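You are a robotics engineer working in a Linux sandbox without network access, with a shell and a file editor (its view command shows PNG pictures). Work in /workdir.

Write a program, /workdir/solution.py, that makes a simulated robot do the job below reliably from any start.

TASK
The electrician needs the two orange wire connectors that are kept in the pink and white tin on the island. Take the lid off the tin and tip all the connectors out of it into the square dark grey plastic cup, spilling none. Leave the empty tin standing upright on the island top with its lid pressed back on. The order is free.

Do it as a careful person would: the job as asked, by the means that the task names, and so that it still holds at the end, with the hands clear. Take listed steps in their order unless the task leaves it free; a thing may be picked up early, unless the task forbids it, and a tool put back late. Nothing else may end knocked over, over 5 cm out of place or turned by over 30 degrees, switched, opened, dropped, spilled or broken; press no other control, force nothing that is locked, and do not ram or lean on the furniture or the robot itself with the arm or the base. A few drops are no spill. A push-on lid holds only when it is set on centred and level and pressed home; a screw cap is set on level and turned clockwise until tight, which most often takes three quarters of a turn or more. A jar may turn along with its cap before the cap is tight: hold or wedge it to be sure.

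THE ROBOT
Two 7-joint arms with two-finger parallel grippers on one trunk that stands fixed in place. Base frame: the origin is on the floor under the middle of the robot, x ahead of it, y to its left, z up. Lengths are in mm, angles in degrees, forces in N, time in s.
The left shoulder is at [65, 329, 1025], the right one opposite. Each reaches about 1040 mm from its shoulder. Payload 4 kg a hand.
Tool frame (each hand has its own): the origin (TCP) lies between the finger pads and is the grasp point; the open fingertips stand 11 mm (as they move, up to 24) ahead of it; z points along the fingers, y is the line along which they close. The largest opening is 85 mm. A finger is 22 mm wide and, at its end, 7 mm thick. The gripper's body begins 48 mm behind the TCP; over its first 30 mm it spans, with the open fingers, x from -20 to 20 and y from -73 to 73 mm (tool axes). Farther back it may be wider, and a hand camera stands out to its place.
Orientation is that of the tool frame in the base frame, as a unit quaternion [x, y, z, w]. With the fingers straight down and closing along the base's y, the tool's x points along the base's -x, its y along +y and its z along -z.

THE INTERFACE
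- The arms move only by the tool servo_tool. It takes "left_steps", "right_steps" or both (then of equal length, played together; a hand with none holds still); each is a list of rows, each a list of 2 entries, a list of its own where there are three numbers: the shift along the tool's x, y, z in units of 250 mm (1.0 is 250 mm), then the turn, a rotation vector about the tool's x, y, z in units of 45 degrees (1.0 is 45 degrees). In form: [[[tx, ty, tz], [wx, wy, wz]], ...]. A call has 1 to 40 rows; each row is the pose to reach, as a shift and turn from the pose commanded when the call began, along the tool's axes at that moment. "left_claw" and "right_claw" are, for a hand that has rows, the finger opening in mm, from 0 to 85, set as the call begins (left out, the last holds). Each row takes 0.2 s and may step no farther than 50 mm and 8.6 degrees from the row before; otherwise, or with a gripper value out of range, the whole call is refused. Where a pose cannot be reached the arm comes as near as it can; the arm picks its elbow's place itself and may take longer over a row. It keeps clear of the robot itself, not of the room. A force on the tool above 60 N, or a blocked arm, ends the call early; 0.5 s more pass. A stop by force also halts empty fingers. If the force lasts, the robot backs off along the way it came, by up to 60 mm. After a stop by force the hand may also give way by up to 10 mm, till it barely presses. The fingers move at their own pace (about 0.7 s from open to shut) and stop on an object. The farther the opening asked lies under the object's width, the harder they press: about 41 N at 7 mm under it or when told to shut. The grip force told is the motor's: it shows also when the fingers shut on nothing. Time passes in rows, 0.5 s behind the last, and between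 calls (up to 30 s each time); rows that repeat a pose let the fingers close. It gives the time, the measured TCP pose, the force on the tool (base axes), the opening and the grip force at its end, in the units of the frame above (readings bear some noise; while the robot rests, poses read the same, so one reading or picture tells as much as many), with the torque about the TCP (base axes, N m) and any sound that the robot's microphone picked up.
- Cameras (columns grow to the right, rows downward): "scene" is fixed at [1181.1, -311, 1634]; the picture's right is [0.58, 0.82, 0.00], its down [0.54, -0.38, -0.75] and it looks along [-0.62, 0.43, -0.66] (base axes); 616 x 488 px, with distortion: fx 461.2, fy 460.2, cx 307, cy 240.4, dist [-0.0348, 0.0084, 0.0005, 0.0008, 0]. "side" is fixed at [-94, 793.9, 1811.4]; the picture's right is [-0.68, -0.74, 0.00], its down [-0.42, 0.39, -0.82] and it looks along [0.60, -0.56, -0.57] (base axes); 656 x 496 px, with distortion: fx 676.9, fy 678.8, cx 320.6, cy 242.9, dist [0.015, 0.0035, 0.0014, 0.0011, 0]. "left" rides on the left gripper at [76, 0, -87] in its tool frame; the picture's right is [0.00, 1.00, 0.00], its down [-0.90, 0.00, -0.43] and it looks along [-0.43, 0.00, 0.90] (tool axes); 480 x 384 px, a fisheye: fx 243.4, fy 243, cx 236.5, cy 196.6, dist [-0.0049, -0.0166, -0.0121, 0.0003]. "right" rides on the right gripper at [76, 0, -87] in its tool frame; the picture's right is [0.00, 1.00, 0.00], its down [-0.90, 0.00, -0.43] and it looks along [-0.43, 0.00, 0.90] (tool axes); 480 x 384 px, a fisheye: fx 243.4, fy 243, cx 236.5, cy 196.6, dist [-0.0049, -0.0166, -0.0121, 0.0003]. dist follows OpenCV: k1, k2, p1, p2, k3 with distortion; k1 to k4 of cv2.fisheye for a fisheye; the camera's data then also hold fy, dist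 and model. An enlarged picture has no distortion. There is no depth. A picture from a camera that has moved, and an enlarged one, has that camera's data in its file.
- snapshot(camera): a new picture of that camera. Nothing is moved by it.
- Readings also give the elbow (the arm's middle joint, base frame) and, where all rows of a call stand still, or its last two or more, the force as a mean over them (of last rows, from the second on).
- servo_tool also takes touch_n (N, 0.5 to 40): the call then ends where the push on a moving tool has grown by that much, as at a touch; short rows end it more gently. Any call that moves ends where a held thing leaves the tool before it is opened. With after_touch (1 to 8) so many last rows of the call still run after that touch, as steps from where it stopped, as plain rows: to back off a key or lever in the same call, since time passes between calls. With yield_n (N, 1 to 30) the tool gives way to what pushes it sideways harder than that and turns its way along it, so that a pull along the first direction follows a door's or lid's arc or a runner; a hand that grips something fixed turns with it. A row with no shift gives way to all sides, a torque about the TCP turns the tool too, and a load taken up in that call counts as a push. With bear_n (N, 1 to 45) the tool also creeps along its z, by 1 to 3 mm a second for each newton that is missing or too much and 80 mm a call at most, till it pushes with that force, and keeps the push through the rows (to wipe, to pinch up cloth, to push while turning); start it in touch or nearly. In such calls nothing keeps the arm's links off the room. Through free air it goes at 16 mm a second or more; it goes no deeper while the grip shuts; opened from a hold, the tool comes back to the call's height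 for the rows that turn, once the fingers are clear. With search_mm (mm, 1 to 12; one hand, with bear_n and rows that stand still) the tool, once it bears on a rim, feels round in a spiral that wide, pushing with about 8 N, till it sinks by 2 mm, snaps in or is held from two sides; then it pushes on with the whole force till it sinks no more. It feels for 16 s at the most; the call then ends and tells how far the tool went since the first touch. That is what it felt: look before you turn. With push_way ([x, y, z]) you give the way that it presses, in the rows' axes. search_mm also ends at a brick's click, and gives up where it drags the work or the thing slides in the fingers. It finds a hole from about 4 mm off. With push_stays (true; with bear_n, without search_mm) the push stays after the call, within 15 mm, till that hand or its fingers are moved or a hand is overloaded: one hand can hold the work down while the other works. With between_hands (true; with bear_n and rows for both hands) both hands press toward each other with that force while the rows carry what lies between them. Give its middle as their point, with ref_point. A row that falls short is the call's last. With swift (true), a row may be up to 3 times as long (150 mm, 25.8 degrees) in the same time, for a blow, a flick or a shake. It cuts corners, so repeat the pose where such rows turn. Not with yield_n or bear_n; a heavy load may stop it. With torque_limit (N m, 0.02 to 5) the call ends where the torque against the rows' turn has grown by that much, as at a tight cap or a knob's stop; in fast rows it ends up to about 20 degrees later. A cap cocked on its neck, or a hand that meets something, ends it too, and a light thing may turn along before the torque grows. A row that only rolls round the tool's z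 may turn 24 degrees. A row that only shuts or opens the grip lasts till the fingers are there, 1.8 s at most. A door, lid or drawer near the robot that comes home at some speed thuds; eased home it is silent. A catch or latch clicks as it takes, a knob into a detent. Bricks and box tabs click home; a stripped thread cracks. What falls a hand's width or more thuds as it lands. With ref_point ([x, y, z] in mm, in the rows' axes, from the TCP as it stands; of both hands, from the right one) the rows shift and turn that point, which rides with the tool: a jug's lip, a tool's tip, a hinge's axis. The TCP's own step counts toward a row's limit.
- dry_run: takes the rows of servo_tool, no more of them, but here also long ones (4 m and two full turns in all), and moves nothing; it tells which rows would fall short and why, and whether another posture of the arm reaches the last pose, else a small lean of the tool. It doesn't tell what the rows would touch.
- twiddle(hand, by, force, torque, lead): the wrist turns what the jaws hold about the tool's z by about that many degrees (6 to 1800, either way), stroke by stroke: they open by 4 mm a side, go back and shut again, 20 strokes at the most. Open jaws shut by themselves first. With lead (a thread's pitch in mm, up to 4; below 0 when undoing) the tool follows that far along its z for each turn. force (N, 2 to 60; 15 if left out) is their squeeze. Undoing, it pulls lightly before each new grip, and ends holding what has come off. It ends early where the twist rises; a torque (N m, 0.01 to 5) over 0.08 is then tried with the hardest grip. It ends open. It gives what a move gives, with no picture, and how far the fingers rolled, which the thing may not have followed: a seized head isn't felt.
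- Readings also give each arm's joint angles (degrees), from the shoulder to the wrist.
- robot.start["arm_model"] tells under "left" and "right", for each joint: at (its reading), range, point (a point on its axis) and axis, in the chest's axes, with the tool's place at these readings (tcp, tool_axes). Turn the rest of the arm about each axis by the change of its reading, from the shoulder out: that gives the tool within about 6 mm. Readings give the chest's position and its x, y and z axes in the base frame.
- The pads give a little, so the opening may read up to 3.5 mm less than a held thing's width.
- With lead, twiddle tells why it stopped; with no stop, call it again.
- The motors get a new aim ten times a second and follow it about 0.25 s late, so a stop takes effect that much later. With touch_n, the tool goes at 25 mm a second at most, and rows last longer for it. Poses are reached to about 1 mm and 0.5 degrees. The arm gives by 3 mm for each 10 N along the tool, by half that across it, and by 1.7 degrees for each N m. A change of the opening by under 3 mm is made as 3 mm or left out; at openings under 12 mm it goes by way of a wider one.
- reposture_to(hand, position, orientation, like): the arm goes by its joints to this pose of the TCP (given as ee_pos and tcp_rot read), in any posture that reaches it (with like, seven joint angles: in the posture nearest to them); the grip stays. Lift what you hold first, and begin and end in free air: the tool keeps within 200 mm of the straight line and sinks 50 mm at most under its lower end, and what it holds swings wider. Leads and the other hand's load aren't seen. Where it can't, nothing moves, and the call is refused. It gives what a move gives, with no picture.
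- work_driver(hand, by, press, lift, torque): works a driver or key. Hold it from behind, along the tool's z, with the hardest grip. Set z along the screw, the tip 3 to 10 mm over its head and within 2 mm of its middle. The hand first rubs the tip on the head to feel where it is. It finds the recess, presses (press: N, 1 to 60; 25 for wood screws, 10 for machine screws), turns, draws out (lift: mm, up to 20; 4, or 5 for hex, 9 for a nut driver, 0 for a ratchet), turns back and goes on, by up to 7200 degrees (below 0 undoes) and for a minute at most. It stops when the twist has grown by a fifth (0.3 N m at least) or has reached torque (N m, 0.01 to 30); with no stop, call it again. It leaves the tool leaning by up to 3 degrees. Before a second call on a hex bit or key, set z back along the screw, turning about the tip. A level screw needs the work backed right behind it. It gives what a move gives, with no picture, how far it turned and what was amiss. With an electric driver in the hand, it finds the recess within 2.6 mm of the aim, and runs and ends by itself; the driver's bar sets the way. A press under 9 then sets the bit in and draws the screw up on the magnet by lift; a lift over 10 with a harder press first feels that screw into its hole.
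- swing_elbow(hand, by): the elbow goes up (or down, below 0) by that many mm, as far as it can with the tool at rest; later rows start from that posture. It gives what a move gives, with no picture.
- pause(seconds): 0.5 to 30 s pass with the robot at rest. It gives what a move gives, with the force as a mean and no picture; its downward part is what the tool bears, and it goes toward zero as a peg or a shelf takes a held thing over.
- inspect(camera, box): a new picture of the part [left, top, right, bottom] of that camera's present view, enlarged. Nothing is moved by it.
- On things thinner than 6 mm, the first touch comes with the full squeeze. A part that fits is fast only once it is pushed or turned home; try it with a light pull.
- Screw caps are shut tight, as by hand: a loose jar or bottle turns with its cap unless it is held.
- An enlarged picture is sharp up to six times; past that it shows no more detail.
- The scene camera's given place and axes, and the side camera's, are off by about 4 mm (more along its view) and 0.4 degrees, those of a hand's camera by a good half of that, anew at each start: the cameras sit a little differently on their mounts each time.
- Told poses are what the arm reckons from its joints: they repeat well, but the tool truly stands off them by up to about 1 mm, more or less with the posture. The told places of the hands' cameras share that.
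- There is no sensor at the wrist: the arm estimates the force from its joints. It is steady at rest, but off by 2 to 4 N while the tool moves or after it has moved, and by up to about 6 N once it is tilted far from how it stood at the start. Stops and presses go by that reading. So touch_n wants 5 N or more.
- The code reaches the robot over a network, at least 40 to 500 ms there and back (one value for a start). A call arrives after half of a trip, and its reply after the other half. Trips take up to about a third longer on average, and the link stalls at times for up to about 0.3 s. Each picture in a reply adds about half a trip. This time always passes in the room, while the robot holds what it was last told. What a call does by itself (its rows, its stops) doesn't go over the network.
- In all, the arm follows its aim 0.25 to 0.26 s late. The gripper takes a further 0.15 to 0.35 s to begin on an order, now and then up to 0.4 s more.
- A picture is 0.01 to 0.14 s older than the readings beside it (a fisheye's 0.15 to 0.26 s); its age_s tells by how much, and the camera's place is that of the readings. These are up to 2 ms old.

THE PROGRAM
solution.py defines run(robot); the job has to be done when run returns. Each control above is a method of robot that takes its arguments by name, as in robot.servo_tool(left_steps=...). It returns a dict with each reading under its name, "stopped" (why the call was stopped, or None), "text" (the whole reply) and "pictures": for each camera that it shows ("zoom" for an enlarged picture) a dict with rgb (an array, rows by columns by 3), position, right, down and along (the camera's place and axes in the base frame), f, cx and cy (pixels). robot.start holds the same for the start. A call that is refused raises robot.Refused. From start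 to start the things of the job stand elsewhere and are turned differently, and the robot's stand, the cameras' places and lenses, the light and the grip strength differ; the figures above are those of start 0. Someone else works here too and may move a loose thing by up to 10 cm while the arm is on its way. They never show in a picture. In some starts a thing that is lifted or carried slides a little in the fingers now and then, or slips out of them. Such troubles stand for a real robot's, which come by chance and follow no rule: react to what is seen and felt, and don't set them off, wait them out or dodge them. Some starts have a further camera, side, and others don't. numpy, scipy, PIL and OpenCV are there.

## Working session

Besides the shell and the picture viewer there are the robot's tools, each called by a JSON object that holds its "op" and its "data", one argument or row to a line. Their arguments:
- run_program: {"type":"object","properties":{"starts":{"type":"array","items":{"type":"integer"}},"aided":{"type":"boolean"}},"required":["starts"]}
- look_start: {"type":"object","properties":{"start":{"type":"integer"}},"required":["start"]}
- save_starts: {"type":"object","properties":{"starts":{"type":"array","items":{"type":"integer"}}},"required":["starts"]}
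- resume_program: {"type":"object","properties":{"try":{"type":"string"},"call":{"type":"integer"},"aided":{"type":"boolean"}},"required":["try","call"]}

Start 0 reads:
time_s: 0.0
left_ee_pos: [315.6, 204.6, 1236.9]
left_tcp_rot: [0.0, 1.0, -0.005, -0.001]
left_ft_force: [0.0, 0.0, 0.0]
left_moment: [0.0, 0.0, 0.0]
left_gripper_width: 85.2
left_finger_force: 0.0
left_joint angles: [98.7, -8.3, 61.5, 74.6, 7.1, 109.0, 144.8]
left_elbow: [77.1, 383.1, 1441.9]
right_ee_pos: [368.8, -73.7, 1236.1]
right_tcp_rot: [0.0, 1.0, 0.0, 0.0]
right_ft_force: [0.0, 0.0, 0.0]
right_moment: [0.0, 0.0, 0.0]
right_gripper_width: 85.2
right_finger_force: 0.1
right_joint angles: [39.8, 14.9, 0.5, 53.8, -0.1, 111.3, 140.6]
right_elbow: [147.2, -265.0, 1431.2]
chest position: [0.0, 0.2, 1024.9]
chest axes: [[1.0, 0.0, 0.0], [0.0, 1.0, 0.0], [0.0, 0.0, 1.0]]
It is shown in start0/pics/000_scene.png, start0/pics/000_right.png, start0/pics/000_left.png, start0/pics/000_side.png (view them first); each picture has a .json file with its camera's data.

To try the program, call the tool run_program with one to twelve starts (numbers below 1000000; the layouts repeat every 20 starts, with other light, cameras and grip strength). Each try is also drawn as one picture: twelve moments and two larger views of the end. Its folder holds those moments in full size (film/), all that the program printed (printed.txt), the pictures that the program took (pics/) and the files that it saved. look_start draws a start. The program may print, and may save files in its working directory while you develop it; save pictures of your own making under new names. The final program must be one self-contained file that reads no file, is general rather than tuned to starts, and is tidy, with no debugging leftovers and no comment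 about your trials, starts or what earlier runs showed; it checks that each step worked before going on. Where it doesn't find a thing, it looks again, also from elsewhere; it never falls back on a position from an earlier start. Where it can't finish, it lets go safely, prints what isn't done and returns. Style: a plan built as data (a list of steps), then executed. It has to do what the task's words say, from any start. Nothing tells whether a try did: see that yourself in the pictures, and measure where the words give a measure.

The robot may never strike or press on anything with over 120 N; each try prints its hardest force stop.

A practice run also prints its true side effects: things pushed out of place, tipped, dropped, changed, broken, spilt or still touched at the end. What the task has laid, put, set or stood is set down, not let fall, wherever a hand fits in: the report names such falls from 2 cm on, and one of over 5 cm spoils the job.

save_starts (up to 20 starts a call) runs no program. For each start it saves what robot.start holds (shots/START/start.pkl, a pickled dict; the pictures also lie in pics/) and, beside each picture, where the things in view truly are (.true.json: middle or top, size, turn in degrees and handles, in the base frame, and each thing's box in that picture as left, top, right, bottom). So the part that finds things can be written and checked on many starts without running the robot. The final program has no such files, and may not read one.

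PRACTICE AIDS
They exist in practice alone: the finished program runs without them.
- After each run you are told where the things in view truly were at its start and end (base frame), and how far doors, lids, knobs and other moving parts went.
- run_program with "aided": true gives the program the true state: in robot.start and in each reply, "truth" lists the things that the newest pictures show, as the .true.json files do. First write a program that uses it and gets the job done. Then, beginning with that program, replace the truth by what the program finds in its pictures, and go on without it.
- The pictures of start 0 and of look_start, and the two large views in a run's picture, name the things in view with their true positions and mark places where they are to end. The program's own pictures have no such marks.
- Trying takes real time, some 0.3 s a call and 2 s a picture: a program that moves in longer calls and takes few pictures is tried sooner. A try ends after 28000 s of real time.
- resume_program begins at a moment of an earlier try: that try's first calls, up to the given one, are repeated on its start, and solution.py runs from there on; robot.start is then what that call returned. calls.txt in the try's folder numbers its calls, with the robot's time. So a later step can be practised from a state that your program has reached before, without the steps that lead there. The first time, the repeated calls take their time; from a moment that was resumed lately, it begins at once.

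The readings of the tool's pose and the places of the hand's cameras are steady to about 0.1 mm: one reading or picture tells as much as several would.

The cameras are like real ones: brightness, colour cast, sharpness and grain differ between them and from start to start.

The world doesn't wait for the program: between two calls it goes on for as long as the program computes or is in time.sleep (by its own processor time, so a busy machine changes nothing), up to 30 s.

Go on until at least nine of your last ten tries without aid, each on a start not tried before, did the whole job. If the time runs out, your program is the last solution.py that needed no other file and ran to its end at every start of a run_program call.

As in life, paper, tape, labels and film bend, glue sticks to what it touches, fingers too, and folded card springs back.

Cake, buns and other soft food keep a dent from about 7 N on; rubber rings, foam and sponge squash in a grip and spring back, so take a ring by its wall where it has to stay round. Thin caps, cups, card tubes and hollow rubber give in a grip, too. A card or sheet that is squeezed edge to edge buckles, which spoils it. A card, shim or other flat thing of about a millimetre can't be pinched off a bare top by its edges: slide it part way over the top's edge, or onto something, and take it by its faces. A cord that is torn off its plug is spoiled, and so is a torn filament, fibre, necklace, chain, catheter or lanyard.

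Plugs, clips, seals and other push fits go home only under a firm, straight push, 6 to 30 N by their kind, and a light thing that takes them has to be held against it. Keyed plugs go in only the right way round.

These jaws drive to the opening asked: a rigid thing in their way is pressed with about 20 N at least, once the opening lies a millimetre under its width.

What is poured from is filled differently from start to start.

```bash
cd /workdir; ls -laR . | head -60; cat start0/pics/*.json; nproc; free -g; python3 -c "import numpy, scipy, cv2, PIL; print(numpy.__version__, scipy.__version__, cv2.__version__, PIL.__version__)"; python3 --version
```

```text
.:
total 16
drwxr-xr-x  4 agent agent 4096 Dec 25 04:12 .
drwxr-xr-x 22 root  root  4096 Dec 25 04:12 ..
drwxr-xr-x  2 agent agent 4096 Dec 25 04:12 pics
drwxr-xr-x  3 agent agent 4096 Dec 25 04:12 start0

./pics:
total 8
drwxr-xr-x 2 agent agent 4096 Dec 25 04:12 .
drwxr-xr-x 4 agent agent 4096 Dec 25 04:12 ..

./start0:
total 12
drwxr-xr-x 3 agent agent 4096 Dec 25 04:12 .
drwxr-xr-x 4 agent agent 4096 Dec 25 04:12 ..
drwxr-xr-x 2 agent agent 4096 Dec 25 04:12 pics

./start0/pics:
total 1480
drwxr-xr-x 2 agent agent   4096 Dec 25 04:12 .
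drwxr-xr-x 3 agent agent   4096 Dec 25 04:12 ..
-rw-r--r-- 1 agent agent    275 Jan  1  1970 000_left.json
-rw-r--r-- 1 agent agent 260937 Jan  1  1970 000_left.png
-rw-r--r-- 1 agent agent    271 Jan  1  1970 000_right.json
-rw-r--r-- 1 agent agent 254830 Jan  1  1970 000_right.png
-rw-r--r-- 1 agent agent    275 Jan  1  1970 000_scene.json
-rw-r--r-- 1 agent agent 428176 Jan  1  1970 000_scene.png
-rw-r--r-- 1 agent agent    272 Jan  1  1970 000_side.json
-rw-r--r-- 1 agent agent 538600 Jan  1  1970 000_side.png
{"position": [239.7, 205.0, 1323.8], "right": [-0.002, 0.9999, -0.0102], "down": [0.9036, 0.0061, 0.4283], "along": [0.4284, -0.0084, -0.9036], "f": 243.4, "cx": 236.5, "cy": 196.6, "fy": 243.0, "dist": [-0.0049, -0.0166, -0.0121, 0.0003], "model": "fisheye", "age_s": 0.203}{"position": [292.6, -73.0, 1322.1], "right": [-0.0013, 1.0, 0.0008], "down": [0.9031, 0.0009, 0.4295], "along": [0.4295, 0.0013, -0.9031], "f": 243.4, "cx": 236.5, "cy": 196.6, "fy": 243.0, "dist": [-0.0049, -0.0166, -0.0121, 0.0003], "model": "fisheye", "age_s": 0.158}{"position": [1181.1, -311.0, 1634.0], "right": [0.5762, 0.8173, 0.0], "down": [0.5369, -0.3786, -0.7539], "along": [-0.6162, 0.4344, -0.6569], "f": 461.2, "cx": 307.0, "cy": 240.4, "fy": 460.2, "dist": [-0.0348, 0.0084, 0.0005, 0.0008, 0], "model": "radial", "age_s": 0.075}{"position": [-94.0, 793.9, 1811.4], "right": [-0.6777, -0.7354, 0.0], "down": [-0.4187, 0.3859, -0.822], "along": [0.6045, -0.5571, -0.5694], "f": 676.9, "cx": 320.6, "cy": 242.9, "fy": 678.8, "dist": [0.015, 0.0035, 0.0014, 0.0011, 0], "model": "radial", "age_s": 0.075}2
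               total        used        free      shared  buff/cache   available
Mem:               3           0           3           0           0           3
Swap:              0           0           0
2.3.5 1.16.1 4.12.0 12.3.0
Python 3.13.15
```

View /workdir/start0/pics/000_scene.png

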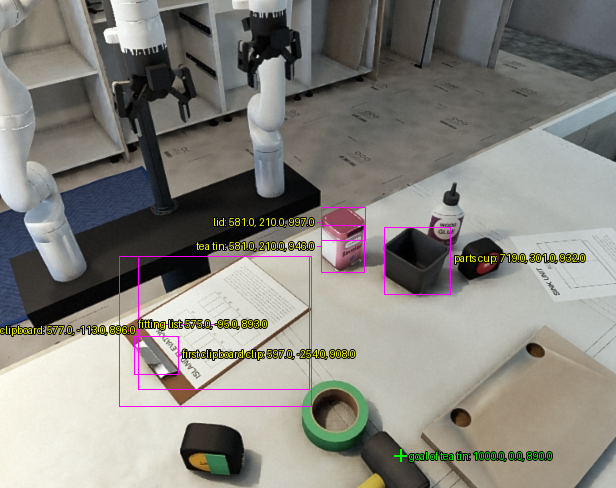

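View /workdir/start0/pics/000_side.png

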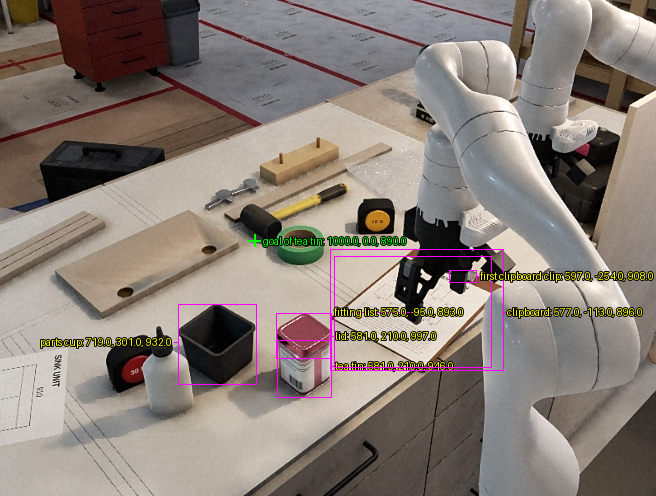

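View /workdir/start0/pics/000_left.png

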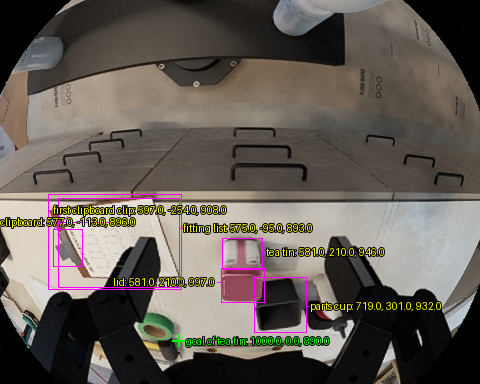

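View /workdir/start0/pics/000_right.png

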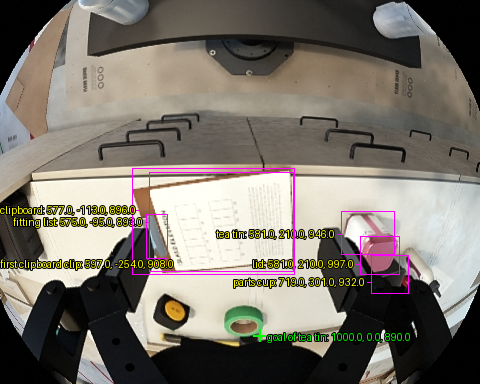

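{"op": "save_starts", "data": {
  "starts": [0,1,2,3,4,5,6,7,8,9,10,11,12,13,14,15,16,17,18,19]
}}

```text
shots/0: start.pkl, pics/000_scene.true.json, pics/000_right.true.json, pics/000_left.true.json, pics/000_side.true.json
shots/1: start.pkl, pics/000_scene.true.json, pics/000_right.true.json, pics/000_left.true.json, pics/000_side.true.json
shots/2: start.pkl, pics/000_scene.true.json, pics/000_right.true.json, pics/000_left.true.json, pics/000_side.true.json
shots/3: start.pkl, pics/000_scene.true.json, pics/000_right.true.json, pics/000_left.true.json, pics/000_side.true.json
shots/4: start.pkl, pics/000_scene.true.json, pics/000_right.true.json, pics/000_left.true.json, pics/000_side.true.json
shots/5: start.pkl, pics/000_scene.true.json, pics/000_right.true.json, pics/000_left.true.json, pics/000_side.true.json
shots/6: start.pkl, pics/000_scene.true.json, pics/000_right.true.json, pics/000_left.true.json, pics/000_side.true.json
shots/7: start.pkl, pics/000_scene.true.json, pics/000_right.true.json, pics/000_left.true.json, pics/000_side.true.json
shots/8: start.pkl, pics/000_scene.true.json, pics/000_right.true.json, pics/000_left.true.json, pics/000_side.true.json
shots/9: start.pkl, pics/000_scene.true.json, pics/000_right.true.json, pics/000_left.true.json, pics/000_side.true.json
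shots/10: start.pkl, pics/000_scene.true.json, pics/000_right.true.json, pics/000_left.true.json, pics/000_side.true.json
shots/11: start.pkl, pics/000_scene.true.json, pics/000_right.true.json, pics/000_left.true.json, pics/000_side.true.json
shots/12: start.pkl, pics/000_scene.true.json, pics/000_right.true.json, pics/000_left.true.json, pics/000_side.true.json
shots/13: start.pkl, pics/000_scene.true.json, pics/000_right.true.json, pics/000_left.true.json, pics/000_side.true.json
shots/14: start.pkl, pics/000_scene.true.json, pics/000_right.true.json, pics/000_left.true.json, pics/000_side.true.json
shots/15: start.pkl, pics/000_scene.true.json, pics/000_right.true.json, pics/000_left.true.json, pics/000_side.true.json
shots/16: start.pkl, pics/000_scene.true.json, pics/000_right.true.json, pics/000_left.true.json, pics/000_side.true.json
shots/17: start.pkl, pics/000_scene.true.json, pics/000_right.true.json, pics/000_left.true.json, pics/000_side.true.json
shots/18: start.pkl, pics/000_scene.true.json, pics/000_right.true.json, pics/000_left.true.json, pics/000_side.true.json
shots/19: start.pkl, pics/000_scene.true.json, pics/000_right.true.json, pics/000_left.true.json, pics/000_side.true.json
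```

```bash
cd /workdir; ls shots/0 shots/0/pics; cat shots/0/pics/000_scene.true.json; echo; python3 -c "
import pickle, numpy as np
s=pickle.load(open('shots/0/start.pkl','rb'))
for k,v in s.items():
    if k=='pictures':
        for c,p in v.items(): print(c,{a:(b if a!='rgb' else b.shape) for a,b in p.items()})
    else: print(k,':',v)
"
```

```text
shots/0:
pics
start.pkl

shots/0/pics:
000_left.json
000_left.png
000_left.true.json
000_right.json
000_right.png
000_right.true.json
000_scene.json
000_scene.png
000_scene.true.json
000_side.json
000_side.png
000_side.true.json
{"time_s": 0.0, "things": [{"name": "tea tin", "centre": [581.0, 210.0, 946.0], "size": [74.0, 74.0, 113.0], "yaw": 90.0, "tilt": 0, "foot_top_z": [890.0, 1003.0], "box": [321, 225, 364, 272]}, {"name": "parts cup", "centre": [719.0, 301.0, 932.0], "size": [105.0, 100.0, 85.0], "yaw": 9.0, "tilt": 0, "foot_top_z": [890.0, 975.0], "box": [384, 227, 450, 294]}, {"name": "island top", "top": [1000.0, 0.0, 890.0], "size": [2200.0, 920.0], "yaw": 90.0}, {"name": "lid", "centre": [581.0, 210.0, 997.0], "size": [82.0, 82.0, 18.0], "yaw": 90.0, "tilt": 0, "foot_top_z": [988.0, 1006.0], "box": [321, 207, 365, 240]}, {"name": "fitting list", "centre": [575.0, -95.0, 893.0], "corners": [[448.0, 28.0, 893.0], [487.0, -248.0, 893.0], [701.0, -218.0, 893.0], [662.0, 58.0, 893.0]], "top_z": 894.0, "own_corners": [[662.0, 58.0, 893.0], [448.0, 28.0, 893.0], [487.0, -248.0, 893.0], [701.0, -218.0, 893.0]], "lies_open": 1.0, "box": [138, 256, 309, 389]}, {"name": "clipboard", "centre": [577.0, -113.0, 896.0], "size": [230.0, 320.0, 12.0], "yaw": -172.0, "tilt": 0, "foot_top_z": [890.0, 902.0], "box": [119, 256, 311, 406]}, {"name": "first clipboard clip", "centre": [597.0, -254.0, 908.0], "handles": [[600.0, -271.0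, 922.0]], "moves": "turns", "axis": [0.99, 0.14, 0.0], "pivot": [597.0, -253.0, 906.0], "now": -0.0, "shut_open": [0.0, 30.0], "box": [134, 336, 178, 374]}]}
stopped : None
text : time_s: 0.0
left_ee_pos: [315.6, 204.6, 1236.9]
left_tcp_rot: [0.0, 1.0, -0.005, -0.001]
left_ft_force: [0.0, 0.0, 0.0]
left_moment: [0.0, 0.0, 0.0]
left_gripper_width: 85.2
left_finger_force: 0.0
left_joint angles: [98.7, -8.3, 61.5, 74.6, 7.1, 109.0, 144.8]
left_elbow: [77.1, 383.1, 1441.9]
right_ee_pos: [368.8, -73.7, 1236.1]
right_tcp_rot: [0.0, 1.0, 0.0, 0.0]
right_ft_force: [0.0, 0.0, 0.0]
right_moment: [0.0, 0.0, 0.0]
right_gripper_width: 85.2
right_finger_force: 0.1
right_joint angles: [39.8, 14.9, 0.5, 53.8, -0.1, 111.3, 140.6]
right_elbow: [147.2, -265.0, 1431.2]
chest position: [0.0, 0.2, 1024.9]
chest axes: [[1.0, 0.0, 0.0], [0.0, 1.0, 0.0], [0.0, 0.0, 1.0]]
time_s : 0.0
left_ee_pos : [315.6, 204.6, 1236.9]
left_tcp_rot : [0.0, 1.0, -0.005, -0.001]
left_ft_force : [0.0, 0.0, 0.0]
left_moment : [0.0, 0.0, 0.0]
left_gripper_width : 85.2
left_finger_force : 0.0
left_joint angles : [98.7, -8.3, 61.5, 74.6, 7.1, 109.0, 144.8]
left_elbow : [77.1, 383.1, 1441.9]
right_ee_pos : [368.8, -73.7, 1236.1]
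right_tcp_rot : [0.0, 1.0, 0.0, 0.0]
right_ft_force : [0.0, 0.0, 0.0]
right_moment : [0.0, 0.0, 0.0]
right_gripper_width : 85.2
right_finger_force : 0.1
right_joint angles : [39.8, 14.9, 0.5, 53.8, -0.1, 111.3, 140.6]
right_elbow : [147.2, -265.0, 1431.2]
chest position : [0.0, 0.2, 1024.9]
chest axes : [[1.0, 0.0, 0.0], [0.0, 1.0, 0.0], [0.0, 0.0, 1.0]]
scene {'position': array([1181.1, -311. , 1634. ]), 'right': array([0.5762, 0.8173, 0.    ]), 'down': array([ 0.5369, -0.3786, -0.7539]), 'along': array([-0.6162,  0.4344, -0.6569]), 'f': 461.2, 'cx': 307.0, 'cy': 240.4, 'fy': 460.2, 'dist': array([-0.0348,  0.0084,  0.0005,  0.0008,  0.    ]), 'model': 'radial', 'age_s': 0.075, 'rgb': (488, 616, 3)}
right {'position': array([ 292.6,  -73. , 1322.1]), 'right': array([-1.3e-03,  1.0e+00,  8.0e-04]), 'down': array([9.031e-01, 9.000e-04, 4.295e-01]), 'along': array([ 0.4295,  0.0013, -0.9031]), 'f': 243.4, 'cx': 236.5, 'cy': 196.6, 'fy': 243.0, 'dist': array([-0.0049, -0.0166, -0.0121,  0.0003]), 'model': 'fisheye', 'age_s': 0.158, 'rgb': (384, 480, 3)}
left {'position': array([ 239.7,  205. , 1323.8]), 'right': array([-0.002 ,  0.9999, -0.0102]), 'down': array([0.9036, 0.0061, 0.4283]), 'along': array([ 0.4284, -0.0084, -0.9036]), 'f': 243.4, 'cx': 236.5, 'cy': 196.6, 'fy': 243.0, 'dist': array([-0.0049, -0.0166, -0.0121,  0.0003]), 'model': 'fisheye', 'age_s': 0.203, 'rgb': (384, 480, 3)}
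side {'position': array([ -94. ,  793.9, 1811.4]), 'right': array([-0.6777, -0.7354,  0.    ]), 'down': array([-0.4187,  0.3859, -0.822 ]), 'along': array([ 0.6045, -0.5571, -0.5694]), 'f': 676.9, 'cx': 320.6, 'cy': 242.9, 'fy': 678.8, 'dist': array([0.015 , 0.0035, 0.0014, 0.0011, 0.    ]), 'model': 'radial', 'age_s': 0.075, 'rgb': (496, 656, 3)}
arm_model : {'left': {'at': [98.72, -8.31, 61.47, 74.59, 7.13, 108.96, 144.81], 'range': [[-175.0, 175.0], [-126.0, 126.0], [-175.0, 175.0], [2.0, 145.0], [-175.0, 175.0], [-117.0, 117.0], [-175.0, 175.0]], 'point': [[60.0, 330.0, -128.4], [65.3, 329.2, 0.0], [76.2, 358.3, 208.2], [77.0, 383.3, 417.2], [234.4, 265.6, 486.6], [316.3, 208.1, 521.5], [315.9, 206.1, 354.1]], 'axis': [[0.0, 0.0, -1.0], [0.9884, -0.1517, 0.0], [0.0219, 0.1429, 0.9895], [0.604, 0.7868, -0.127], [0.7739, -0.5409, 0.3295], [0.5757, 0.8176, -0.0099], [-0.0017, -0.011, -0.9999]], 'slides': [False, False, False, False, False, False, False], 'tcp': [315.7, 204.6, 212.1], 'tool_axes': [[-1.0, -0.0008, 0.0017], [-0.0008, 0.9999, -0.011], [-0.0017, -0.011, -0.9999]]}, 'right': {'at': [39.8, 14.91, 0.48, 53.8, -0.14, 111.29, 140.63], 'range': [[-175.0, 175.0], [-126.0, 126.0], [-175.0, 175.0], [2.0, 145.0], [-175.0, 175.0], [-117.0, 117.0], [-175.0, 175.0]], 'point': [[60.0, -330.0, -128.4], [63.4, -334.1, 0.0], [109.1, -304.4, 203.3], [146.7, -264.8, 406.6], [292.7, -136.7, 482.2], [368.9, -73.9, 520.7], [368.8, -73.7, 353.3]], 'axis': [[0.0, 0.0, 1.0], [-0.6401, 0.7683, 0.0], [-0.1977, -0.1647, -0.9663], [-0.6338, 0.7735, -0.0022], [-0.7202, -0.5911, -0.3631], [-0.6344, 0.773, 0.0001], [0.0, -0.0001, 1.0]], 'slides': [False, False, False, False, False, False, False], 'tcp': [368.8, -73.7, 211.2], 'tool_axes': [[-1.0, -0.0002, 0.0], [-0.0002, 1.0, 0.0001], [0.0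, 0.0001, -1.0]]}}
```

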